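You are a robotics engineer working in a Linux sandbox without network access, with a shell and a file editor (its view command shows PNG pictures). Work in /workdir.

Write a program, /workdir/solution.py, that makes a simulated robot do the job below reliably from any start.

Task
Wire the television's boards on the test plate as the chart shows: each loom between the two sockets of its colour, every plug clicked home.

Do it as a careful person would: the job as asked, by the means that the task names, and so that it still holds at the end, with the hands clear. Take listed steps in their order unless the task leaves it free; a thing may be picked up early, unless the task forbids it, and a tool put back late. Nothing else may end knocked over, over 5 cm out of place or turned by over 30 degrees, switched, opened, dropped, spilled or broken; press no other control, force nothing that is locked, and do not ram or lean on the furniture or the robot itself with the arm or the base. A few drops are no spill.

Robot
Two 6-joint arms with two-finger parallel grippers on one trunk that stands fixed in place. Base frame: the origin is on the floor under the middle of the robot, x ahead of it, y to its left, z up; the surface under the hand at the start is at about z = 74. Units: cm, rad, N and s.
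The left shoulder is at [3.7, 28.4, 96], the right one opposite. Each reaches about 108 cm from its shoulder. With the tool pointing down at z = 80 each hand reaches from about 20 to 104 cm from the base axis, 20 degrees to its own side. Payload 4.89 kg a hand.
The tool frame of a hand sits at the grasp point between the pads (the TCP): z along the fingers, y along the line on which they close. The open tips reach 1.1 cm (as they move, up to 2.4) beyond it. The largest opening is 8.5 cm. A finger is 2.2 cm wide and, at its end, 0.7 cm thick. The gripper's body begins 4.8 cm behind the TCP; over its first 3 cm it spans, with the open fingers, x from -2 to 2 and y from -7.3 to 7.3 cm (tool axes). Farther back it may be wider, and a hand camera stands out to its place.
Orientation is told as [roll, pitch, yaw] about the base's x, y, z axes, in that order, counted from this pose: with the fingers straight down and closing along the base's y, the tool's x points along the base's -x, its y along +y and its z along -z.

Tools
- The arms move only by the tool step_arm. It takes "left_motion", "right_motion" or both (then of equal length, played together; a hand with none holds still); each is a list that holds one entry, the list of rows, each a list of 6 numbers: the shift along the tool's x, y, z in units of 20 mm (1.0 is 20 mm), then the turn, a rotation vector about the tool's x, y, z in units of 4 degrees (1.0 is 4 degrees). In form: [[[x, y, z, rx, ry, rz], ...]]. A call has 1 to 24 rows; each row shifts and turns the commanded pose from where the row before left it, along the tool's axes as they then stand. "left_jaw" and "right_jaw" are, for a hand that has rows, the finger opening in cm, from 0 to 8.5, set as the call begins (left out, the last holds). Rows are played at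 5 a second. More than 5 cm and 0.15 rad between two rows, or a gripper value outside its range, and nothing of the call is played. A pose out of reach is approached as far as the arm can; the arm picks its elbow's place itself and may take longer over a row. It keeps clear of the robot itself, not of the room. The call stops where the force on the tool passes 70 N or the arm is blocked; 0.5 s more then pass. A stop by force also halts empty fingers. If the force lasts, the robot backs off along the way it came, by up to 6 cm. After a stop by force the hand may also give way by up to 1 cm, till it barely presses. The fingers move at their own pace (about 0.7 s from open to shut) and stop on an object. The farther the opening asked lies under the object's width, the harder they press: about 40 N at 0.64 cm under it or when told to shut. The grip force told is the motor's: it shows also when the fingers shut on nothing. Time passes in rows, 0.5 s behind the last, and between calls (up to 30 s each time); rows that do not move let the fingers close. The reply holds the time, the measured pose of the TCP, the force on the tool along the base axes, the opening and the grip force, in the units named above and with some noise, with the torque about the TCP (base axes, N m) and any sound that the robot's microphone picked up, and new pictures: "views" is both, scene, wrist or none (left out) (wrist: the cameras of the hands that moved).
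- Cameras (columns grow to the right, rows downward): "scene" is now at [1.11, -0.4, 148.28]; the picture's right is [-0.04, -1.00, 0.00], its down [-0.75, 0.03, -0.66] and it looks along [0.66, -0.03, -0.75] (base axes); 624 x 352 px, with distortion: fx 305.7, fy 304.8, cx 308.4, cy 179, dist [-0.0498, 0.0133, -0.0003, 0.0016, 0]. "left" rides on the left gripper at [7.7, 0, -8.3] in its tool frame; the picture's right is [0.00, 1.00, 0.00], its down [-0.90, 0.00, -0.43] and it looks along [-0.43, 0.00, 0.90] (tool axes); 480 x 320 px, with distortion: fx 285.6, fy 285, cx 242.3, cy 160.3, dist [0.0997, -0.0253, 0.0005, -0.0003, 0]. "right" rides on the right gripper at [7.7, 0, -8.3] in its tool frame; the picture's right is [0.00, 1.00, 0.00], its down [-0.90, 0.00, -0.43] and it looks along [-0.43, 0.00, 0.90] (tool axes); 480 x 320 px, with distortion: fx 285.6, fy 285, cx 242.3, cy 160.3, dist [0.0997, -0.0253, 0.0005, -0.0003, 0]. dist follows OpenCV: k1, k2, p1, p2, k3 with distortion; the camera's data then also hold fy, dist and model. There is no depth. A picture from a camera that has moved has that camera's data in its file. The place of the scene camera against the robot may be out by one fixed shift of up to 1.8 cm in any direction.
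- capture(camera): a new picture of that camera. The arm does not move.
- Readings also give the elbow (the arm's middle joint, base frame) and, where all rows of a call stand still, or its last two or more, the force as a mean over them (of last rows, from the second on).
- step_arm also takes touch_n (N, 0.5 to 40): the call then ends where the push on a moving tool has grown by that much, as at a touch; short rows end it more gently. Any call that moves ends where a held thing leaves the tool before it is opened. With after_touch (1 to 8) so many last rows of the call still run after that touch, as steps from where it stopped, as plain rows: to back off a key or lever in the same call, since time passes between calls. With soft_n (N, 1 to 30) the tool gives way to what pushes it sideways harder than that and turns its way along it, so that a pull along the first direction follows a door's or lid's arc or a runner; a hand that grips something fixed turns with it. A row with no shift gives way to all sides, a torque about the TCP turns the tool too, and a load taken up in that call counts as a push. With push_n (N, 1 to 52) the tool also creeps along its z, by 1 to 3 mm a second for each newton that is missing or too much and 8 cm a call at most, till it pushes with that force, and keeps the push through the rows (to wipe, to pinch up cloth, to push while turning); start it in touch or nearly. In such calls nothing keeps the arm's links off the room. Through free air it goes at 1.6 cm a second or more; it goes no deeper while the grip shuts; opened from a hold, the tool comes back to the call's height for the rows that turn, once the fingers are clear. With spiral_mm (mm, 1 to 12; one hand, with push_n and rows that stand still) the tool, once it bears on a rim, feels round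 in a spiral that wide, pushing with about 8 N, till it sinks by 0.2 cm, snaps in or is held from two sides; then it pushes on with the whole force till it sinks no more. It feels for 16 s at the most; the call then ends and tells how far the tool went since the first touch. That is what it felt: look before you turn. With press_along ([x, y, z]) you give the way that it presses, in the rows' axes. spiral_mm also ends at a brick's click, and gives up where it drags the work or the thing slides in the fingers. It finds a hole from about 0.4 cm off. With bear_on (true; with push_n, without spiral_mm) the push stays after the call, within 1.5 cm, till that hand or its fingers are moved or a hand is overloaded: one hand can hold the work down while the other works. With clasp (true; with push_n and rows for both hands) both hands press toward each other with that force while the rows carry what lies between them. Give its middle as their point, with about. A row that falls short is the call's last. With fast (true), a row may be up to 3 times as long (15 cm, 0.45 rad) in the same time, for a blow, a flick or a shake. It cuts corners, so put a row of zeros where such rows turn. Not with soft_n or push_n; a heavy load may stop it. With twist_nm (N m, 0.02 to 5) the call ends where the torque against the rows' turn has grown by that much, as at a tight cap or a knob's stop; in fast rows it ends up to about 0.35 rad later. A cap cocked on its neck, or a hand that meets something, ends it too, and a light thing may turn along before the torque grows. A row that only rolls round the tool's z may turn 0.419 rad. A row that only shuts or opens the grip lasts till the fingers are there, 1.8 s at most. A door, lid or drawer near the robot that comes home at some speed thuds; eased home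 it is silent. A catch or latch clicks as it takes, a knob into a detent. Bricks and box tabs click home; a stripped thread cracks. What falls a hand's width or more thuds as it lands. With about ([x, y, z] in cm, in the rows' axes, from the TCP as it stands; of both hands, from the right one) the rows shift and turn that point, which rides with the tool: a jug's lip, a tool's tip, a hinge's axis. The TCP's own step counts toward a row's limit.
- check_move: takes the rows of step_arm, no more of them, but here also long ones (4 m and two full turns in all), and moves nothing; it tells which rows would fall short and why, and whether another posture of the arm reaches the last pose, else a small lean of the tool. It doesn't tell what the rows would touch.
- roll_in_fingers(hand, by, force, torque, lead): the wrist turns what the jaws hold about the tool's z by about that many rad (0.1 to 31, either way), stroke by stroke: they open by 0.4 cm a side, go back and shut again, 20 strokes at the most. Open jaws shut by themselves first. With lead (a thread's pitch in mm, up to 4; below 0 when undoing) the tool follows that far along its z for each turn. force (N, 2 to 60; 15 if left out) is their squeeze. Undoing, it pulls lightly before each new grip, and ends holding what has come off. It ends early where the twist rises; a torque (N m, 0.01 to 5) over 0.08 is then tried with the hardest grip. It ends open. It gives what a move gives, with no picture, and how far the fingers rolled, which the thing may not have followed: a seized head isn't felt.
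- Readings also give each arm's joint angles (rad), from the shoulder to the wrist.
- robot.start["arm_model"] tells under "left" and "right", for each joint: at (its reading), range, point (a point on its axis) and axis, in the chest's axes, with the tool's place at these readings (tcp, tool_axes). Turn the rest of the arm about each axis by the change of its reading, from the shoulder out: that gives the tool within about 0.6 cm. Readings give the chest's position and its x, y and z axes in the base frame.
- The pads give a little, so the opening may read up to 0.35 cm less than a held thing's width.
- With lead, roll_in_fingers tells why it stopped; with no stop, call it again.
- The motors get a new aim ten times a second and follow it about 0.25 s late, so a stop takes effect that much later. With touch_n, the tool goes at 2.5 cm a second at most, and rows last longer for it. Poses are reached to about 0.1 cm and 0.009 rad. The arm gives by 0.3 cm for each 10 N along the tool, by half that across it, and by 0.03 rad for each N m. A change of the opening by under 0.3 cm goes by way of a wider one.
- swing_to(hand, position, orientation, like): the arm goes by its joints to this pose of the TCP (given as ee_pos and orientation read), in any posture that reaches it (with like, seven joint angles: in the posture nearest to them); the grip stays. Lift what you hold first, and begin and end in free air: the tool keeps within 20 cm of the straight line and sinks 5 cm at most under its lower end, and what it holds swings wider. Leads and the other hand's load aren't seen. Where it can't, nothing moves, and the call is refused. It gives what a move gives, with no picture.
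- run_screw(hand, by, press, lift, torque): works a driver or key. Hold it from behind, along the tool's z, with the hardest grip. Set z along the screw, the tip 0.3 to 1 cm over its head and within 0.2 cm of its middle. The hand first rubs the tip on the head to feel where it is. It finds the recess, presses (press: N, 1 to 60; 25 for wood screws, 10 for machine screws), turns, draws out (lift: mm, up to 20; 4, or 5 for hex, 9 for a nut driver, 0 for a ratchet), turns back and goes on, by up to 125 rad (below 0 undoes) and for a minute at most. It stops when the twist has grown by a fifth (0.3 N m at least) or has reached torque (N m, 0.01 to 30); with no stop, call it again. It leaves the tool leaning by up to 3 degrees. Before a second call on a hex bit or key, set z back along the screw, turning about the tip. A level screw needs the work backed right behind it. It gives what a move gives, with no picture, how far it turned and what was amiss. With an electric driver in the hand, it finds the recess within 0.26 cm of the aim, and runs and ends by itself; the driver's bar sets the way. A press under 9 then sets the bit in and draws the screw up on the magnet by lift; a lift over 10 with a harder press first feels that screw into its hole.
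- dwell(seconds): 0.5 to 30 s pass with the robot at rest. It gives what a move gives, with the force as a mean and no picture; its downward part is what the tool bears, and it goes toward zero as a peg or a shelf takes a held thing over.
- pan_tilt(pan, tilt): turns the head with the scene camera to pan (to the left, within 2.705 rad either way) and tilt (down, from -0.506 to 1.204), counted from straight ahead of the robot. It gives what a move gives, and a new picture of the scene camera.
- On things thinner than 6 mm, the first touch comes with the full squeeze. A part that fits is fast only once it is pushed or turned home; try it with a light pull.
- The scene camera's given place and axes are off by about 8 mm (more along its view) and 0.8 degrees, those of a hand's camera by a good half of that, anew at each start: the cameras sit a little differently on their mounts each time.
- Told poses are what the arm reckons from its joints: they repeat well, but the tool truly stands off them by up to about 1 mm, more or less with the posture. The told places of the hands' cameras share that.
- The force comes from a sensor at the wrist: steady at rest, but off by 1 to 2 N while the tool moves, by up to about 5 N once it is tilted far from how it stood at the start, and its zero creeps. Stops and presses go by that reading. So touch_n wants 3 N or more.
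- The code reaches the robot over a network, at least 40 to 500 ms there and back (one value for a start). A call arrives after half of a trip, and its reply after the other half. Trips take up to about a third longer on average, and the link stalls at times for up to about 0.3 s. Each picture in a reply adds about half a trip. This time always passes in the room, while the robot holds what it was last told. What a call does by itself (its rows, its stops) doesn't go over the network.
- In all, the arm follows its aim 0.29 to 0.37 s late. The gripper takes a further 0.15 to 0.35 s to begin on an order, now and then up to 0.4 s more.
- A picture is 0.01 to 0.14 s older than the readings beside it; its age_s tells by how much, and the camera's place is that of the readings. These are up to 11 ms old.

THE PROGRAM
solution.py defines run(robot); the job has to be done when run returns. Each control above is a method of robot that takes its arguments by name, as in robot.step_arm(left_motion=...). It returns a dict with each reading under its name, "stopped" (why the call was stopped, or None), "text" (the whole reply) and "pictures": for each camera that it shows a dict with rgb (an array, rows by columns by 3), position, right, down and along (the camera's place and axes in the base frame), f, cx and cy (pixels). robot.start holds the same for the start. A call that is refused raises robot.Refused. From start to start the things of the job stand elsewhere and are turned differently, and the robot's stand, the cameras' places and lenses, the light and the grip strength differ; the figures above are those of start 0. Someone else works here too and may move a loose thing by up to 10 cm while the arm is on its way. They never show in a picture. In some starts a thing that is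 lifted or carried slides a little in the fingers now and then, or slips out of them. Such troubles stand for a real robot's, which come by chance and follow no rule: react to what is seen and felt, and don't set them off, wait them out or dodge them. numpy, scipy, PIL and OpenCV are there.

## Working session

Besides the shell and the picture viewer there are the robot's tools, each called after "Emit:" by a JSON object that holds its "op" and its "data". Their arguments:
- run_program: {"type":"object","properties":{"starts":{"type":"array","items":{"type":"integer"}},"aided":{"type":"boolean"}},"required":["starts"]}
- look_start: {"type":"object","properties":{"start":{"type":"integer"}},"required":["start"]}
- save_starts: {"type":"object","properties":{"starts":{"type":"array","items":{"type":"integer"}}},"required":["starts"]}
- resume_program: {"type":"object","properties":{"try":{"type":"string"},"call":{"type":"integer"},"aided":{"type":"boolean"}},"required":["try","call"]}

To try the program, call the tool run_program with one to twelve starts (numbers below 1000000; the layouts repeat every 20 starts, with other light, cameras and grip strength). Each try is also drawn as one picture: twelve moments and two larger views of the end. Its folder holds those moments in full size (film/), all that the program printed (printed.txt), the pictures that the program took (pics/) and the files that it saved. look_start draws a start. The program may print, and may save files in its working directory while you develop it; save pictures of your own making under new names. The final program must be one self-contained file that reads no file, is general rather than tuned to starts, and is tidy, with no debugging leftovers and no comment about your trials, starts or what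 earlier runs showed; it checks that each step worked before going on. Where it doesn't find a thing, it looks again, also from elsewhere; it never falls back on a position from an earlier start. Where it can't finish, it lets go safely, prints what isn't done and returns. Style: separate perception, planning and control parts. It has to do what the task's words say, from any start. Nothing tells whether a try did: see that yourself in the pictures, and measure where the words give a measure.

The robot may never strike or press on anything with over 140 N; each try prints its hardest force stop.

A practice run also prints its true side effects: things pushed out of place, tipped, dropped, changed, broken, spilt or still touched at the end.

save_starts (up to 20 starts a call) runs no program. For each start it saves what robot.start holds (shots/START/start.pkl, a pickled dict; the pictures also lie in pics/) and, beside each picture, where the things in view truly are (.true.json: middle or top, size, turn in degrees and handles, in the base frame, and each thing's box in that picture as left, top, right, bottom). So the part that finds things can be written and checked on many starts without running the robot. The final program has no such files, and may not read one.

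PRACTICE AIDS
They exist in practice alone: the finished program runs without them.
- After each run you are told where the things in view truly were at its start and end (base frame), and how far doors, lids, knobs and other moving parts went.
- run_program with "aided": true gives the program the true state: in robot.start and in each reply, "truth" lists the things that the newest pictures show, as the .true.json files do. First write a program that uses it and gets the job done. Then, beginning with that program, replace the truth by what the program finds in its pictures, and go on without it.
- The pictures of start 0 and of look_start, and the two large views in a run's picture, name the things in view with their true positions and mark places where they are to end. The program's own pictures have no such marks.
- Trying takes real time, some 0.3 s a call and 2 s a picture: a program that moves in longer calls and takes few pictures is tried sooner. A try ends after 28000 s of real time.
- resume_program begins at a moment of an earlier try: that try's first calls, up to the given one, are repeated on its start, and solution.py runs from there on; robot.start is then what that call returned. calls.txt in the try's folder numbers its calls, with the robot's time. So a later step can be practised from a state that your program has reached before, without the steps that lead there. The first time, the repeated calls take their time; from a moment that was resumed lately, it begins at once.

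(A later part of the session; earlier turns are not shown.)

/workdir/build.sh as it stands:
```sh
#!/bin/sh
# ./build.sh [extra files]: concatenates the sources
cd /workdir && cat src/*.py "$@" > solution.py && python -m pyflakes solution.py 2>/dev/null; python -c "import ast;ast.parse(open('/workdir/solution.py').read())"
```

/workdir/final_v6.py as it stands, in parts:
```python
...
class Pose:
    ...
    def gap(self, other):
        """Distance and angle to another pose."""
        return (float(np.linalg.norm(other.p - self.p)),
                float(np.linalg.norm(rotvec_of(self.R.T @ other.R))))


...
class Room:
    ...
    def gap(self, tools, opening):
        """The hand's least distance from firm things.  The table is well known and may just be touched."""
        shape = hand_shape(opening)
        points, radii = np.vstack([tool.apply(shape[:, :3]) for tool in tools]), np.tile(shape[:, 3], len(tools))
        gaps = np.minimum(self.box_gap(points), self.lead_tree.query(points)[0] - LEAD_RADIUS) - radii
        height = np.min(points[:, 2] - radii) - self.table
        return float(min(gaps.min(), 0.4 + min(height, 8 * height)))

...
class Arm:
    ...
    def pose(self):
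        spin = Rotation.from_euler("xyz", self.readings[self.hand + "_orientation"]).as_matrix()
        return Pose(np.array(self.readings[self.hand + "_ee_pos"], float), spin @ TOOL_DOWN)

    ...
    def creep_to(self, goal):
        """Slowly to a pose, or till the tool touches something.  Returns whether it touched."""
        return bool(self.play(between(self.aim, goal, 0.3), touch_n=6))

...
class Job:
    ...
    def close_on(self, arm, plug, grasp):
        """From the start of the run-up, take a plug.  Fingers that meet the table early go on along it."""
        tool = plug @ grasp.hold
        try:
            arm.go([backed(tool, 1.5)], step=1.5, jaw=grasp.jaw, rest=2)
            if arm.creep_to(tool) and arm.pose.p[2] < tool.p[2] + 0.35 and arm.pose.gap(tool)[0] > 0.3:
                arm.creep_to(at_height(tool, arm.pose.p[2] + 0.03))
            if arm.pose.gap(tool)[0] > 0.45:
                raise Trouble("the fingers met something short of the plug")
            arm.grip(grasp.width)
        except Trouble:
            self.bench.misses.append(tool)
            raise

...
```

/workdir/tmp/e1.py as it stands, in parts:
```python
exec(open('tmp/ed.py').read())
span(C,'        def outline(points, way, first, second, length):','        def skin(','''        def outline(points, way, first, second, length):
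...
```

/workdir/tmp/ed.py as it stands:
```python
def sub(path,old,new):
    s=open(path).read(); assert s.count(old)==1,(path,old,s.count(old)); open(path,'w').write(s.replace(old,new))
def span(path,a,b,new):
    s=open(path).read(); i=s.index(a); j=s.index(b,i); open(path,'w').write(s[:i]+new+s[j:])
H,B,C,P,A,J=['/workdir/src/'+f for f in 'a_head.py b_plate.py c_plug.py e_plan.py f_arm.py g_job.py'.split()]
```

Emit:
{"op": "run_program", "data": {"starts": [71,73,74,75,76,77,79,81,83,120,138,4247]}}

```text
start 71: the program ran to its end; ended at 543 s after 260 calls; force stops 0; side effects: none; picture: runs/064_start71/film.png
truly, at the start (base frame, cm): red loom middle [56.8, 27.2, 74.3]; red plug middle [51.1, 20.7, 74.5], turned -102.0 degrees; red plug middle [55.2, 18.7, 74.5], turned -165.0 degrees; yellow loom middle [67.9, 29.5, 74.3]; yellow plug middle [66.3, 21.1, 74.5], turned 63.0 degrees; yellow plug middle [70.9, 21.5, 74.5], turned 111.0 degrees; blue loom middle [67.0, -41.3, 74.3]; blue plug middle [66.1, -32.7, 74.5], turned 74.0 degrees; blue plug middle [70.6, -33.5, 74.5], turned 93.0 degrees; green loom middle [51.5, -38.9, 74.3]; green plug middle [51.3, -30.3, 74.5], turned -86.0 degrees; green plug middle [55.8, -31.5, 74.5], turned -118.0 degrees; orange loom middle [79.4, -40.8, 74.3]; orange plug middle [78.2, -32.3, 74.5], turned 4.0 degrees; orange plug middle [82.7, -32.9, 74.5], turned -123.0 degrees
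truly, at the end (base frame, cm): red loom middle [61.4, -2.7, 85.4]; red plug middle [61.0, 2.0, 77.2], turned -179.0 degrees; red plug middle [61.0, -6.5, 77.2], turned -179.0 degrees; yellow loom middle [73.3, 6.6, 84.5]; yellow plug middle [69.7, 2.0, 77.2], turned -180.0 degrees; yellow plug middle [77.9, 8.0, 77.2], turned -179.0 degrees; blue loom middle [69.2, -6.9, 84.4]; blue plug middle [73.5, -6.5, 77.2], turned -180.0 degrees; blue plug middle [66.0, -11.5, 77.3], turned -179.0 degrees; green loom middle [67.9, -17.3, 84.6]; green plug middle [61.0, -16.5, 77.3], turned 180.0 degrees; green plug middle [74.0, -15.0, 77.3], turned 179.0 degrees; orange loom middle [68.5, -23.5, 84.9]; orange plug middle [63.5, -21.8, 77.2], turned -179.0 degrees; orange plug middle [73.0, -22.0, 77.2], turned -180.0 degrees
All five looms are wired.

start 73: the program ran to its end; ended at 528 s after 261 calls; force stops 0; side effects: none; picture: runs/064_start73/film.png
truly, at the start (base frame, cm): red loom middle [41.6, 38.5, 74.3]; red plug middle [42.4, 29.9, 74.5], turned -55.0 degrees; red plug middle [46.7, 31.6, 74.5], turned -118.0 degrees; yellow loom middle [74.9, 43.1, 74.3]; yellow plug middle [69.3, 36.5, 74.5], turned 34.0 degrees; yellow plug middle [73.5, 34.6, 74.5], turned 81.0 degrees; blue loom middle [58.4, -27.1, 74.3]; blue plug middle [60.4, -18.8, 74.5], turned 55.0 degrees; blue plug middle [64.4, -21.0, 74.5], turned 73.0 degrees; green loom middle [41.9, -10.0, 74.3]; green plug middle [39.5, -1.8, 74.5], turned -71.0 degrees; green plug middle [44.1, -1.7, 74.5], turned -103.0 degrees; orange loom middle [72.0, -23.7, 74.3]; orange plug middle [72.2, -15.1, 74.5], turned -6.0 degrees; orange plug middle [76.6, -16.4, 74.5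], turned -133.0 degrees
truly, at the end (base frame, cm): red loom middle [56.4, 12.2, 85.3]; red plug middle [56.0, 17.0, 77.2], turned -180.0 degrees; red plug middle [56.0, 8.5, 77.2], turned -180.0 degrees; yellow loom middle [68.3, 21.4, 84.6]; yellow plug middle [64.7, 17.0, 77.2], turned 179.0 degrees; yellow plug middle [72.9, 23.0, 77.2], turned 180.0 degrees; blue loom middle [64.1, 8.2, 84.4]; blue plug middle [68.5, 8.5, 77.3], turned 180.0 degrees; blue plug middle [61.0, 3.5, 77.3], turned -180.0 degrees; green loom middle [62.9, -2.3, 84.6]; green plug middle [56.0, -1.5, 77.2], turned 180.0 degrees; green plug middle [69.0, 0.0, 77.3], turned 178.0 degrees; orange loom middle [63.6, -8.7, 84.8]; orange plug middle [58.5, -6.8, 77.3], turned 180.0 degrees; orange plug middle [68.0, -7.0, 77.2], turned 179.0 degrees; screen cloth middle [75.9, 62.8, 75.3], its own corners [[64.1, 52.4, 74.1], [85.2, 52.4, 74.1], [86.9, 72.1, 74.4], [65.1, 72.6, 74.2]], 43% lying open
All five looms are wired.

start 74: the program ran to its end; ended at 473 s after 258 calls; force stops 0; side effects: none; picture: runs/064_start74/film.png
truly, at the start (base frame, cm): red loom middle [54.6, 28.1, 74.3]; red plug middle [55.6, 19.6, 74.5], turned -54.0 degrees; red plug middle [59.9, 21.3, 74.5], turned -116.0 degrees; yellow loom middle [69.2, 27.3, 74.3]; yellow plug middle [70.7, 18.8, 74.5], turned 84.0 degrees; yellow plug middle [74.9, 20.8, 74.5], turned 132.0 degrees; blue loom middle [75.0, -36.6, 74.3]; blue plug middle [71.9, -28.6, 74.5], turned 89.0 degrees; blue plug middle [76.5, -28.1, 74.5], turned 107.0 degrees; green loom middle [54.8, -36.9, 74.3]; green plug middle [51.9, -28.8, 74.5], turned -67.0 degrees; green plug middle [56.5, -28.5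, 74.5], turned -99.0 degrees; orange loom middle [83.4, -40.7, 74.3]; orange plug middle [78.5, -33.6, 74.5], turned 30.0 degrees; orange plug middle [82.9, -32.1, 74.5], turned -97.0 degrees
truly, at the end (base frame, cm): red loom middle [61.4, -2.7, 85.3]; red plug middle [61.0, 2.0, 77.3], turned -180.0 degrees; red plug middle [61.0, -6.5, 77.2], turned -180.0 degrees; yellow loom middle [73.4, 6.5, 84.6]; yellow plug middle [69.7, 2.0, 77.2], turned -180.0 degrees; yellow plug middle [77.9, 8.0, 77.3], turned -180.0 degrees; blue loom middle [69.1, -7.2, 84.6]; blue plug middle [73.5, -6.5, 77.3], turned 180.0 degrees; blue plug middle [66.0, -11.5, 77.2], turned -179.0 degrees; green loom middle [67.8, -17.2, 84.7]; green plug middle [61.0, -16.5, 77.3], turned 179.0 degrees; green plug middle [73.9, -15.0, 77.3], turned 179.0 degrees; orange loom middle [68.5, -23.3, 85.0]; orange plug middle [63.5, -21.8, 77.3], turned -180.0 degrees; orange plug middle [73.0, -22.0, 77.3], turned 180.0 degrees
All five looms are wired.

start 75: the program ran to its end; ended at 610 s after 294 calls; force stops 0; side effects: none; picture: runs/064_start75/film.png
truly, at the start (base frame, cm): red loom middle [45.1, 37.1, 74.3]; red plug middle [41.2, 29.4, 74.5], turned -87.0 degrees; red plug middle [45.8, 28.5, 74.5], turned -149.0 degrees; yellow loom middle [59.1, 37.3, 74.3]; yellow plug middle [59.9, 28.8, 74.5], turned 79.0 degrees; yellow plug middle [64.2, 30.4, 74.5], turned 127.0 degrees; blue loom middle [56.5, -29.8, 74.3]; blue plug middle [56.9, -21.2, 74.5], turned 65.0 degrees; blue plug middle [61.3, -22.7, 74.5], turned 84.0 degrees; green loom middle [38.8, -19.0, 74.3]; green plug middle [36.8, -10.7, 74.5], turned -73.0 degrees; green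 plug middle [41.4, -10.8, 74.5], turned -105.0 degrees; orange loom middle [75.8, -28.6, 74.3]; orange plug middle [73.5, -20.3, 74.5], turned 11.0 degrees; orange plug middle [78.1, -20.4, 74.5], turned -116.0 degrees; screen cloth middle [70.9, 57.8, 75.3], its own corners [[59.1, 47.4, 74.1], [80.2, 47.4, 74.1], [81.9, 67.1, 74.4], [60.1, 67.6, 74.2]], 43% lying open
truly, at the end (base frame, cm): red loom middle [51.4, 7.3, 85.4]; red plug middle [51.0, 12.0, 77.2], turned -179.0 degrees; red plug middle [51.0, 3.5, 77.2], turned 179.0 degrees; yellow loom middle [63.3, 16.6, 84.6]; yellow plug middle [59.7, 12.0, 77.2], turned -179.0 degrees; yellow plug middle [67.9, 18.0, 77.2], turned 179.0 degrees; blue loom middle [59.2, 3.1, 84.4]; blue plug middle [63.5, 3.5, 77.2], turned 180.0 degrees; blue plug middle [56.0, -1.5, 77.2], turned -180.0 degrees; green loom middle [57.8, -7.3, 84.6]; green plug middle [51.0, -6.5, 77.2], turned -180.0 degrees; green plug middle [64.0, -5.0, 77.3], turned 179.0 degrees; orange loom middle [58.5, -13.3, 84.9]; orange plug middle [53.5, -11.8, 77.2], turned 180.0 degrees; orange plug middle [63.0, -12.0, 77.2], turned 179.0 degrees; screen cloth middle [70.9, 57.8, 75.3], its own corners [[59.1, 47.4, 74.1], [80.2, 47.4, 74.1], [81.9, 67.1, 74.4], [60.1, 67.6, 74.2]], 43% lying open
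All five looms are wired.

start 76: the program ran to its end; ended at 518 s after 259 calls; force stops 0; side effects: none; picture: runs/064_start76/film.png
truly, at the start (base frame, cm): red loom middle [63.1, 30.7, 74.3]; red plug middle [64.4, 22.2, 74.5], turned -51.0 degrees; red plug middle [68.6, 24.1, 74.5], turned -114.0 degrees; yellow loom middle [85.3, 30.1, 74.3]; yellow plug middle [82.3, 22.0, 74.5], turned 54.0 degrees; yellow plug middle [86.9, 21.6, 74.5], turned 101.0 degrees; blue loom middle [74.9, -31.5, 74.3]; blue plug middle [72.5, -23.3, 74.5], turned 84.0 degrees; blue plug middle [77.2, -23.2, 74.5], turned 103.0 degrees; green loom middle [67.3, -33.4, 74.3]; green plug middle [62.4, -26.4, 74.5], turned -53.0 degrees; green plug middle [66.8, -24.9, 74.5], turned -84.0 degrees; orange loom middle [81.3, -38.0, 74.3]; orange plug middle [79.1, -29.7, 74.5], turned 11.0 degrees; orange plug middle [83.7, -29.7, 74.5], turned -116.0 degrees
truly, at the end (base frame, cm): red loom middle [66.5, 2.3, 85.3]; red plug middle [66.0, 7.0, 77.2], turned -180.0 degrees; red plug middle [66.0, -1.5, 77.2], turned -179.0 degrees; yellow loom middle [78.3, 11.5, 84.6]; yellow plug middle [74.7, 7.0, 77.2], turned 180.0 degrees; yellow plug middle [82.9, 13.0, 77.3], turned -180.0 degrees; blue loom middle [74.3, -2.0, 84.5]; blue plug middle [78.5, -1.5, 77.2], turned 180.0 degrees; blue plug middle [71.0, -6.5, 77.3], turned -179.0 degrees; green loom middle [72.9, -12.2, 84.7]; green plug middle [66.0, -11.5, 77.3], turned 178.0 degrees; green plug middle [79.0, -10.0, 77.2], turned 179.0 degrees; orange loom middle [73.6, -18.6, 84.8]; orange plug middle [68.5, -16.8, 77.2], turned 179.0 degrees; orange plug middle [78.0, -17.0, 77.2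], turned 179.0 degrees
All five looms are wired.

start 77: the program ran to its end; ended at 528 s after 260 calls; force stops 0; side effects: none; picture: runs/064_start77/film.png
truly, at the start (base frame, cm): red loom middle [56.6, 38.7, 74.3]; red plug middle [55.2, 30.2, 74.5], turned -70.0 degrees; red plug middle [59.8, 30.7, 74.5], turned -133.0 degrees; yellow loom middle [81.0, 42.9, 74.3]; yellow plug middle [76.2, 35.8, 74.5], turned 40.0 degrees; yellow plug middle [80.6, 34.4, 74.5], turned 87.0 degrees; blue loom middle [76.8, -24.0, 74.3]; blue plug middle [72.6, -16.5, 74.5], turned 97.0 degrees; blue plug middle [77.0, -15.4, 74.5], turned 116.0 degrees; green loom middle [59.9, -21.0, 74.3]; green plug middle [53.1, -15.7, 74.5], turned -35.0 degrees; green plug middle [56.8, -13.0, 74.5], turned -67.0 degrees; orange loom middle [89.8, -26.2, 74.3]; orange plug middle [86.3, -18.4, 74.5], turned 20.0 degrees; orange plug middle [90.8, -17.7, 74.5], turned -107.0 degrees
truly, at the end (base frame, cm): red loom middle [66.9, 12.3, 85.3]; red plug middle [66.0, 17.0, 77.2], turned -180.0 degrees; red plug middle [66.0, 8.5, 77.3], turned -179.0 degrees; yellow loom middle [78.3, 21.6, 84.6]; yellow plug middle [74.7, 17.0, 77.3], turned -179.0 degrees; yellow plug middle [82.9, 23.0, 77.2], turned -179.0 degrees; blue loom middle [74.3, 7.9, 84.6]; blue plug middle [78.5, 8.5, 77.2], turned 180.0 degrees; blue plug middle [71.0, 3.5, 77.3], turned -179.0 degrees; green loom middle [72.9, -2.1, 84.7]; green plug middle [66.0, -1.5, 77.2], turned 179.0 degrees; green plug middle [79.0, 0.0, 77.2], turned -180.0 degrees; orange loom middle [73.5, -8.5, 84.9]; orange plug middle [68.5, -6.8, 77.2], turned 180.0 degrees; orange plug middle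 [78.0, -7.0, 77.2], turned 179.0 degrees
All five looms are wired.

start 79: the program ran to its end; ended at 622 s after 294 calls; force stops 0; side effects: none; picture: runs/064_start79/film.png
truly, at the start (base frame, cm): red loom middle [58.8, 42.5, 74.3]; red plug middle [53.1, 36.1, 74.5], turned -102.0 degrees; red plug middle [57.2, 34.1, 74.5], turned -165.0 degrees; yellow loom middle [72.0, 44.7, 74.3]; yellow plug middle [66.2, 38.4, 74.5], turned 32.0 degrees; yellow plug middle [70.3, 36.3, 74.5], turned 80.0 degrees; blue loom middle [64.9, -25.0, 74.3]; blue plug middle [63.0, -16.6, 74.5], turned 81.0 degrees; blue plug middle [67.6, -16.9, 74.5], turned 99.0 degrees; green loom middle [52.9, -22.1, 74.3]; green plug middle [47.5, -15.5, 74.5], turned -47.0 degrees; green plug middle [51.7, -13.6, 74.5], turned -79.0 degrees; orange loom middle [86.8, -18.7, 74.3]; orange plug middle [82.2, -11.5, 74.5], turned 28.0 degrees; orange plug middle [86.6, -10.2, 74.5], turned -99.0 degrees; wiring chart middle [87.9, 17.4, 87.3], turned -93.0 degrees
truly, at the end (base frame, cm): red loom middle [56.3, 12.3, 85.4]; red plug middle [56.0, 17.0, 77.2], turned -179.0 degrees; red plug middle [56.0, 8.5, 77.2], turned 179.0 degrees; yellow loom middle [68.1, 21.4, 84.6]; yellow plug middle [64.7, 17.0, 77.3], turned -178.0 degrees; yellow plug middle [72.8, 23.0, 77.3], turned -180.0 degrees; blue loom middle [64.1, 8.1, 84.4]; blue plug middle [68.5, 8.5, 77.3], turned -179.0 degrees; blue plug middle [61.0, 3.5, 77.2], turned -180.0 degrees; green loom middle [62.9, -2.2, 84.6]; green plug middle [56.0, -1.5, 77.3], turned 180.0 degrees; green plug middle [69.0, 0.0, 77.3], turned 180.0 degrees; orange loom middle [63.6, -8.6, 84.8];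 orange plug middle [58.5, -6.8, 77.2], turned -180.0 degrees; orange plug middle [68.0, -7.0, 77.2], turned 180.0 degrees; screen cloth middle [75.9, 62.8, 75.3], its own corners [[64.1, 52.4, 74.1], [85.2, 52.4, 74.1], [86.9, 72.1, 74.4], [65.1, 72.6, 74.2]], 43% lying open
All five looms are wired.

start 81: the program ran to its end; ended at 581 s after 296 calls; force stops 0; side effects: none; picture: runs/064_start81/film.png
truly, at the start (base frame, cm): red loom middle [61.8, 37.7, 74.3]; red plug middle [58.2, 29.9, 74.5], turned -85.0 degrees; red plug middle [62.8, 29.2, 74.5], turned -148.0 degrees; yellow loom middle [75.7, 35.4, 74.3]; yellow plug middle [73.7, 27.1, 74.5], turned 60.0 degrees; yellow plug middle [78.2, 27.2, 74.5], turned 108.0 degrees; blue loom middle [73.8, -30.8, 74.3]; blue plug middle [72.2, -22.4, 74.5], turned 79.0 degrees; blue plug middle [76.8, -22.7, 74.5], turned 97.0 degrees; green loom middle [66.1, -29.6, 74.3]; green plug middle [62.1, -22.1, 74.5], turned -59.0 degrees; green plug middle [66.6, -21.0, 74.5], turned -91.0 degrees; orange loom middle [87.9, -27.1, 74.3]; orange plug middle [81.5, -21.4, 74.5], turned 45.0 degrees; orange plug middle [85.3, -18.9, 74.5], turned -82.0 degrees
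truly, at the end (base frame, cm): red loom middle [66.4, 7.3, 85.4]; red plug middle [66.0, 12.0, 77.2], turned -179.0 degrees; red plug middle [66.0, 3.5, 77.3], turned -179.0 degrees; yellow loom middle [78.1, 16.6, 84.6]; yellow plug middle [74.7, 12.0, 77.3], turned 179.0 degrees; yellow plug middle [82.9, 18.0, 77.3], turned -180.0 degrees; blue loom middle [74.2, 3.0, 84.5]; blue plug middle [78.5, 3.5, 77.2], turned 179.0 degrees; blue plug middle [71.0, -1.5, 77.2], turned 180.0 degrees; green loom middle [72.9, -7.2, 84.6]; green plug middle [66.0, -6.5, 77.3], turned -180.0 degrees; green plug middle [79.0, -5.0, 77.2], turned 178.0 degrees; orange loom middle [73.7, -13.6, 84.8]; orange plug middle [68.6, -11.8, 77.3], turned 179.0 degrees; orange plug middle [78.0, -12.0, 77.2], turned -179.0 degrees
All five looms are wired.

start 83: the program ran to its end; ended at 654 s after 308 calls; force stops 0; side effects: none; picture: runs/064_start83/film.png
truly, at the start (base frame, cm): red loom middle [58.5, 35.0, 74.3]; red plug middle [55.3, 27.0, 74.5], turned -82.0 degrees; red plug middle [59.8, 26.5, 74.5], turned -145.0 degrees; yellow loom middle [76.2, 41.4, 74.3]; yellow plug middle [72.5, 33.7, 74.5], turned 48.0 degrees; yellow plug middle [77.0, 32.9, 74.5], turned 96.0 degrees; blue loom middle [68.7, -27.5, 74.3]; blue plug middle [66.0, -19.4, 74.5], turned 86.0 degrees; blue plug middle [70.6, -19.1, 74.5], turned 105.0 degrees; green loom middle [55.1, -15.6, 74.3]; green plug middle [51.7, -7.8, 74.5], turned -63.0 degrees; green plug middle [56.3, -7.1, 74.5], turned -95.0 degrees; orange loom middle [92.4, -29.6, 74.3]; orange plug middle [86.7, -23.2, 74.5], turned 37.0 degrees; orange plug middle [90.8, -21.2, 74.5], turned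 -90.0 degrees
truly, at the end (base frame, cm): red loom middle [66.3, 7.2, 85.3]; red plug middle [66.0, 12.0, 77.2], turned -179.0 degrees; red plug middle [66.0, 3.5, 77.2], turned 179.0 degrees; yellow loom middle [78.4, 16.5, 84.6]; yellow plug middle [74.7, 12.0, 77.3], turned -180.0 degrees; yellow plug middle [82.9, 18.0, 77.2], turned -180.0 degrees; blue loom middle [74.2, 3.2, 84.4]; blue plug middle [78.5, 3.5, 77.2], turned 180.0 degrees; blue plug middle [71.0, -1.5, 77.2], turned -180.0 degrees; green loom middle [72.9, -7.3, 84.6]; green plug middle [66.0, -6.5, 77.3], turned 179.0 degrees; green plug middle [79.0, -5.0, 77.3], turned 180.0 degrees; orange loom middle [73.4, -13.5, 84.9]; orange plug middle [68.5, -11.8, 77.2], turned 179.0 degrees; orange plug middle [78.0, -12.0, 77.3], turned 179.0 degrees
All five looms are wired.

start 120: the program ran to its end; ended at 728 s after 355 calls; force stops 0; side effects: none; picture: runs/064_start120/film.png
truly, at the start (base frame, cm): red loom middle [61.7, 23.3, 74.3]; red plug middle [61.9, 14.7, 74.5], turned -59.0 degrees; red plug middle [66.3, 16.0, 74.5], turned -121.0 degrees; yellow loom middle [75.0, 21.7, 74.3]; yellow plug middle [74.2, 13.1, 74.5], turned 69.0 degrees; yellow plug middle [78.7, 13.9, 74.5], turned 116.0 degrees; blue loom middle [70.9, -42.6, 74.3]; blue plug middle [68.6, -34.3, 74.5], turned 84.0 degrees; blue plug middle [73.2, -34.3, 74.5], turned 102.0 degrees; green loom middle [60.2, -30.0, 75.0]; green plug middle [53.9, -24.5, 74.5], turned 149.0 degrees; green plug middle [57.7, -21.9, 74.5], turned 164.0 degrees; orange loom middle [86.3, -47.6, 74.3]; orange plug middle [82.0, -40.2, 74.5], turned 26.0 degrees; orange plug middle [86.4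, -39.0, 74.5], turned -101.0 degrees
truly, at the end (base frame, cm): red loom middle [66.6, -7.8, 85.3]; red plug middle [66.0, -3.0, 77.3], turned -179.0 degrees; red plug middle [66.0, -11.5, 77.2], turned -180.0 degrees; yellow loom middle [78.3, 1.6, 84.6]; yellow plug middle [74.7, -3.0, 77.2], turned -177.0 degrees; yellow plug middle [82.9, 3.0, 77.2], turned -178.0 degrees; blue loom middle [74.4, -11.9, 84.5]; blue plug middle [78.5, -11.5, 77.3], turned -180.0 degrees; blue plug middle [71.0, -16.5, 77.3], turned -179.0 degrees; green loom middle [72.6, -21.8, 84.6]; green plug middle [66.0, -21.5, 77.3], turned -179.0 degrees; green plug middle [79.0, -20.0, 77.2], turned -180.0 degrees; orange loom middle [73.6, -28.7, 84.8]; orange plug middle [68.5, -26.8, 77.2], turned -179.0 degrees; orange plug middle [78.0, -27.0, 77.2], turned 180.0 degrees
green: the second plug is no longer where it was
yellow: the fingers met something short of the plug
All five looms are wired.

start 138: the program ran to its end; ended at 699 s after 332 calls; force stops 0; side effects: none; picture: runs/064_start138/film.png
truly, at the start (base frame, cm): red loom middle [57.3, 38.0, 74.3]; red plug middle [53.5, 30.3, 74.5], turned 65.0 degrees; red plug middle [57.2, 29.8, 74.5], turned -58.0 degrees; yellow loom middle [67.6, 36.1, 74.3]; yellow plug middle [69.6, 28.2, 74.5], turned -79.0 degrees; yellow plug middle [74.0, 29.7, 74.5], turned 129.0 degrees; blue loom middle [70.5, -32.4, 74.4]; blue plug middle [70.1, -23.9, 74.6], turned 76.0 degrees; blue plug middle [73.0, -24.5, 74.5], turned 76.0 degrees; green loom middle [64.8, -28.6, 74.5]; green plug middle [58.0, -22.9, 74.5], turned 54.0 degrees; green plug middle [62.1, -20.8, 74.5], turned 34.0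 degrees; orange loom middle [84.1, -26.7, 74.3]; orange plug middle [78.0, -20.7, 74.5], turned 41.0 degrees; orange plug middle [81.9, -18.4, 74.5], turned -86.0 degrees
truly, at the end (base frame, cm): red loom middle [61.4, 7.3, 85.4]; red plug middle [61.0, 12.0, 77.2], turned -179.0 degrees; red plug middle [61.0, 3.5, 77.2], turned 180.0 degrees; yellow loom middle [73.2, 16.7, 84.5]; yellow plug middle [69.7, 12.0, 77.2], turned 180.0 degrees; yellow plug middle [77.9, 18.0, 77.2], turned -179.0 degrees; blue loom middle [69.2, 3.2, 84.4]; blue plug middle [73.5, 3.5, 77.2], turned 180.0 degrees; blue plug middle [66.0, -1.5, 77.2], turned -180.0 degrees; green loom middle [67.8, -7.1, 84.7]; green plug middle [61.0, -6.5, 77.3], turned 179.0 degrees; green plug middle [73.9, -5.0, 77.3], turned 179.0 degrees; orange loom middle [68.7, -13.6, 84.8]; orange plug middle [63.6, -11.8, 77.3], turned 180.0 degrees; orange plug middle [73.0, -12.0, 77.2], turned -180.0 degrees
All five looms are wired.

start 4247: the program ran to its end; ended at 562 s after 297 calls; force stops 0; side effects: none; picture: runs/064_start4247/film.png
truly, at the start (base frame, cm): red loom middle [62.4, 31.9, 74.3]; red plug middle [61.9, 23.4, 74.5], turned -63.0 degrees; red plug middle [66.4, 24.4, 74.5], turned -126.0 degrees; yellow loom middle [80.8, 31.2, 74.3]; yellow plug middle [76.4, 23.9, 74.5], turned 43.0 degrees; yellow plug middle [80.8, 22.6, 74.5], turned 91.0 degrees; blue loom middle [80.0, -35.5, 74.3]; blue plug middle [75.3, -28.4, 74.5], turned 102.0 degrees; blue plug middle [79.6, -26.9, 74.5], turned 120.0 degrees; green loom middle [63.5, -21.9, 74.3]; green plug middle [57.5, -15.8, 74.5], turned -43.0 degrees; green plug middle [61.5,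 -13.6, 74.5], turned -75.0 degrees; orange loom middle [91.9, -33.6, 74.3]; orange plug middle [92.6, -25.0, 74.5], turned -9.0 degrees; orange plug middle [96.9, -26.6, 74.5], turned -136.0 degrees
truly, at the end (base frame, cm): red loom middle [71.6, 2.3, 85.3]; red plug middle [71.0, 7.0, 77.2], turned -179.0 degrees; red plug middle [71.0, -1.5, 77.2], turned 180.0 degrees; yellow loom middle [83.1, 11.3, 84.6]; yellow plug middle [79.7, 7.0, 77.2], turned 178.0 degrees; yellow plug middle [87.8, 13.0, 77.3], turned 180.0 degrees; blue loom middle [79.3, -2.0, 84.5]; blue plug middle [83.5, -1.5, 77.2], turned -180.0 degrees; blue plug middle [76.0, -6.5, 77.3], turned -180.0 degrees; green loom middle [78.0, -12.2, 84.6]; green plug middle [71.0, -11.5, 77.3], turned 180.0 degrees; green plug middle [84.0, -10.0, 77.2], turned 179.0 degrees; orange loom middle [78.5, -18.4, 84.9]; orange plug middle [73.5, -16.8, 77.2], turned -179.0 degrees; orange plug middle [83.0, -17.0, 77.3], turned 180.0 degrees
All five looms are wired.
```

```bash
cd /workdir && ls runs/064_start120/pics | grep png | sed 's/.png//' | tr '\n' ' ' | cut -c1-1500; echo; awk '$1>=222 && $1<=262 {printf "%s:%s:%s ", $1,$2,substr($4,1,3)}' runs/064_start120/calls.txt; ls runs/064_start120/film
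```

```text
000_left 000_right 000_scene 006_scene 010_left 012_left 015_left 018_left 023_right 026_right 028_right 031_right 034_right 039_right 054_right 063_right 067_right 070_right 079_right 088_right 093_right 107_right 118_right 121_right 125_right 128_right 131_right 135_right 143_right 158_left 161_left 164_left 170_right 173_right 176_right 180_right 200_right 203_right 216_right 220_right 233_right 237_right 249_right 259_right 262_right 265_right 273_right 284_left 288_left 297_left 302_left 314_left 321_left 324_left 328_left 335_left 344_left 348_left 360_left 367_left 370_left 373_left 381_left 389_left 392_left 398_right 401_right 

222:457.8:ste 223:458.1:cap 224:460.8:che 225:464.6:ste 226:464.8:cap 227:465.8:che 228:467.9:ste 229:469.9:ste 230:472.3:ste 231:477.0:ste 232:478.4:ste 233:478.6:cap 234:480.5:ste 235:484.1:ste 236:486.8:ste 237:488.7:ste 238:490.5:ste 239:492.6:ste 240:495.6:ste 241:495.9:che 242:500.0:ste 243:500.2:cap 244:502.1:che 245:502.3:che 246:505.4:ste 247:505.6:cap 248:506.3:che 249:506.6:che 250:508.6:ste 251:510.4:ste 252:512.5:ste 253:515.0:ste 254:515.3:che 255:518.1:ste 256:518.4:cap 257:520.2:che 258:520.4:che 259:523.5:ste 260:523.7:cap 261:524.6:che 262:524.8:che 00_0s.png
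01_23s.png
02_66s.png
03_99s.png
04_123s.png
05_177s.png
06_221s.png
07_316s.png
08_395s.png
09_493s.png
10_681s.png
11_728s.png
```

View /workdir/runs/064_start120/film.png

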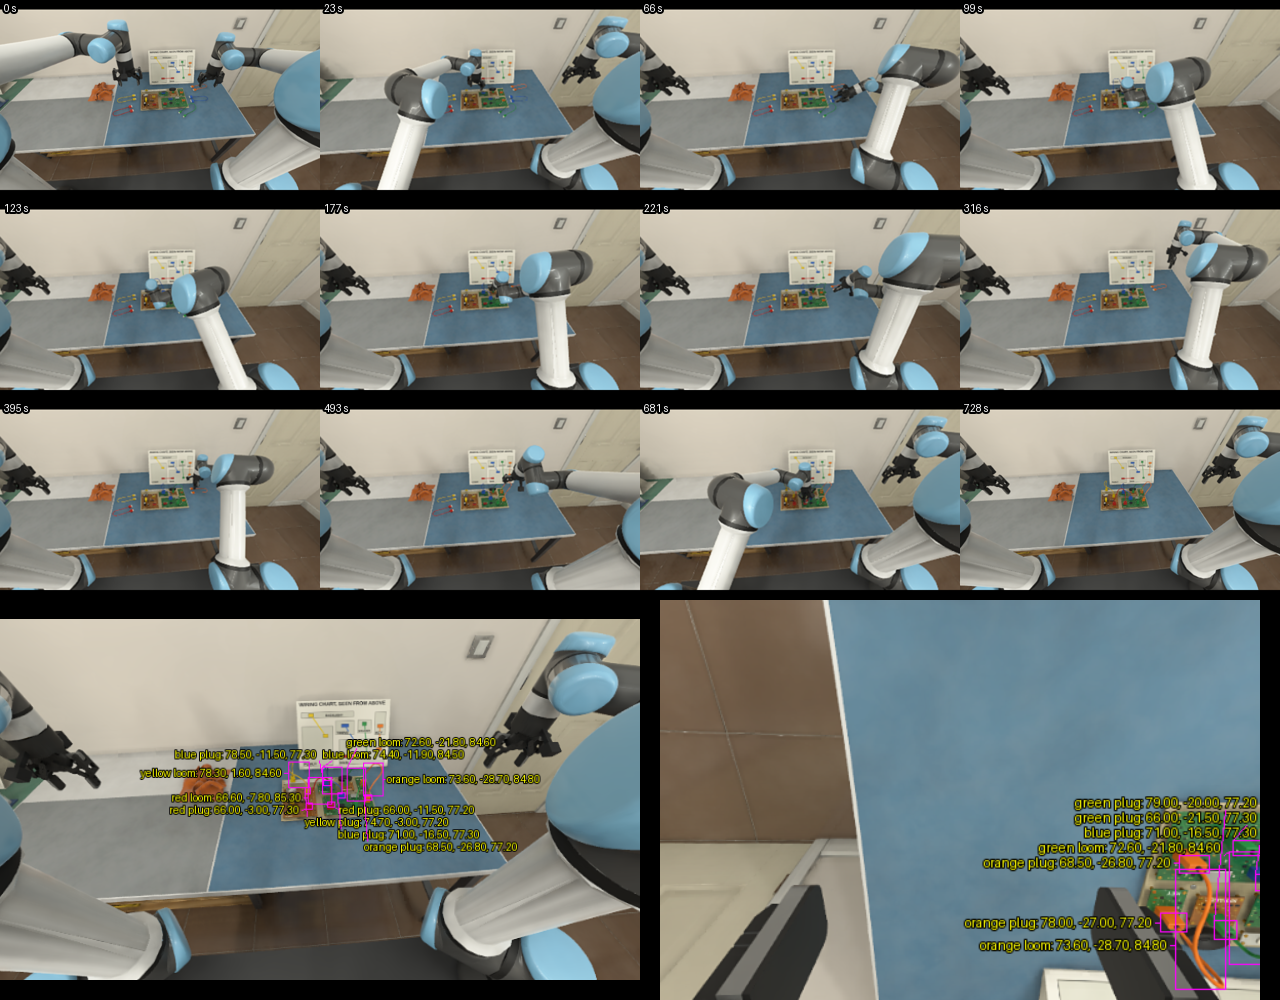

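```bash
cd /workdir && cat > solution.py <<'E'
def run(robot):
    s=robot.start
    print({k:s[k] for k in ('left_ee_pos','left_orientation','left_wrist_force','left_torque')})
    for k in range(6):
        r=robot.step_arm(left_motion=[[[0,0,0.125,0,0,0],[0]*6,[0]*6,[0]*6]])
        print(r['left_ee_pos'],r['left_wrist_force'],r['left_torque'],r['stopped'])
E
```

```text
(no output)
```

Emit:
{"op": "resume_program", "data": {"try": "064_start120", "call": 250}}

```text
start 120: the program ran to its end; ended at 519 s after 6 calls; force stops 0; side effects: none; picture: runs/065_start120/film.png
truly, at the start (base frame, cm): red loom middle [61.7, 23.3, 74.3]; red plug middle [61.9, 14.7, 74.5], turned -59.0 degrees; red plug middle [66.3, 16.0, 74.5], turned -121.0 degrees; yellow loom middle [75.0, 21.7, 74.3]; yellow plug middle [74.2, 13.1, 74.5], turned 69.0 degrees; yellow plug middle [78.7, 13.9, 74.5], turned 116.0 degrees; blue loom middle [70.9, -42.6, 74.3]; blue plug middle [68.6, -34.3, 74.5], turned 84.0 degrees; blue plug middle [73.2, -34.3, 74.5], turned 102.0 degrees; green loom middle [60.2, -30.0, 75.0]; green plug middle [53.9, -24.5, 74.5], turned 149.0 degrees; green plug middle [57.7, -21.9, 74.5], turned 164.0 degrees; orange loom middle [86.3, -47.6, 74.3]; orange plug middle [82.0, -40.2, 74.5], turned 26.0 degrees; orange plug middle [86.4, -39.0, 74.5], turned -101.0 degrees
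truly, at the end (base frame, cm): red loom middle [61.7, 23.3, 74.3]; red plug middle [61.9, 14.7, 74.5], turned -59.0 degrees; red plug middle [66.3, 16.0, 74.5], turned -121.0 degrees; yellow loom middle [75.0, 21.7, 74.3]; yellow plug middle [74.2, 13.1, 74.5], turned 69.0 degrees; yellow plug middle [78.7, 13.9, 74.5], turned 116.0 degrees; blue loom middle [74.4, -11.9, 84.5]; blue plug middle [78.6, -11.5, 77.3], turned 180.0 degrees; blue plug middle [71.0, -16.5, 77.3], turned -180.0 degrees; green loom middle [72.6, -21.8, 84.6]; green plug middle [66.0, -21.5, 77.3], turned -179.0 degrees; green plug middle [79.0, -20.0, 77.2], turned -180.0 degrees; orange loom middle [73.6, -28.7, 84.8]; orange plug middle [68.5, -26.8, 77.2], turned -179.0 degrees; orange plug middle [78.0, -27.0, 77.2], turned 180.0 degrees; screen cloth middle [85.9, 42.8, 75.3], its own corners [[74.1, 32.4, 74.1], [95.2, 32.4, 74.1], [96.9, 52.1, 74.4], [75.1, 52.6, 74.2]], 43% lying open
{'left_ee_pos': [78.11, 16.75, 77.17], 'left_orientation': [0.009, 0.965, 1.749], 'left_wrist_force': [-3.4, 1.1, -1.6], 'left_torque': [-0.27, -0.33, 0.39]}
[78.09, 16.57, 77.08] [-3.1, 1.4, -1.3] [-0.27, -0.29, 0.35] None
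[78.14, 16.36, 76.88] [-3.2, 1.0, -1.3] [-0.24, -0.31, 0.36] None
[78.22, 16.17, 76.79] [-2.8, 1.0, -1.3] [-0.23, -0.27, 0.31] None
[78.2, 15.98, 76.58] [-2.7, 1.2, -1.4] [-0.25, -0.27, 0.3] None
[78.28, 15.78, 76.47] [-3.2, 1.2, -1.3] [-0.24, -0.3, 0.37] None
[78.28, 15.57, 76.34] [-2.5, 0.9, -1.5] [-0.25, -0.25, 0.28] None
```

```bash
cd /workdir && python3 - <<'E'
exec(open('tmp/ed.py').read())
sub(J,'''        """From the start of the run-up, take a plug.  Fingers that meet the table early go on along it."""
''','''        """From the start of the run-up, take a plug.

        A touch counts only if it is felt twice.  Fingers that meet the table early go on along it.
        """
''')
sub(J,'''            if arm.creep_to(tool) and arm.pose.p[2] < tool.p[2] + 0.35 and arm.pose.gap(tool)[0] > 0.3:
''','''            touches = all(arm.pose.gap(tool)[0] > 0.3 and arm.creep_to(tool) for _ in range(2))
            if touches and arm.pose.p[2] < tool.p[2] + 0.35 and arm.pose.gap(tool)[0] > 0.3:
''')
E
./build.sh && diff solution.py final_v6.py; cp -r src src_v7; cp solution.py final_v7.py
```

```text
1573,1576c1573
<         """From the start of the run-up, take a plug.
< 
<         A touch counts only if it is felt twice.  Fingers that meet the table early go on along it.
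<         """
---
>         """From the start of the run-up, take a plug.  Fingers that meet the table early go on along it."""
1580,1581c1577
<             touches = all(arm.pose.gap(tool)[0] > 0.3 and arm.creep_to(tool) for _ in range(2))
<             if touches and arm.pose.p[2] < tool.p[2] + 0.35 and arm.pose.gap(tool)[0] > 0.3:
---
>             if arm.creep_to(tool) and arm.pose.p[2] < tool.p[2] + 0.35 and arm.pose.gap(tool)[0] > 0.3:
```

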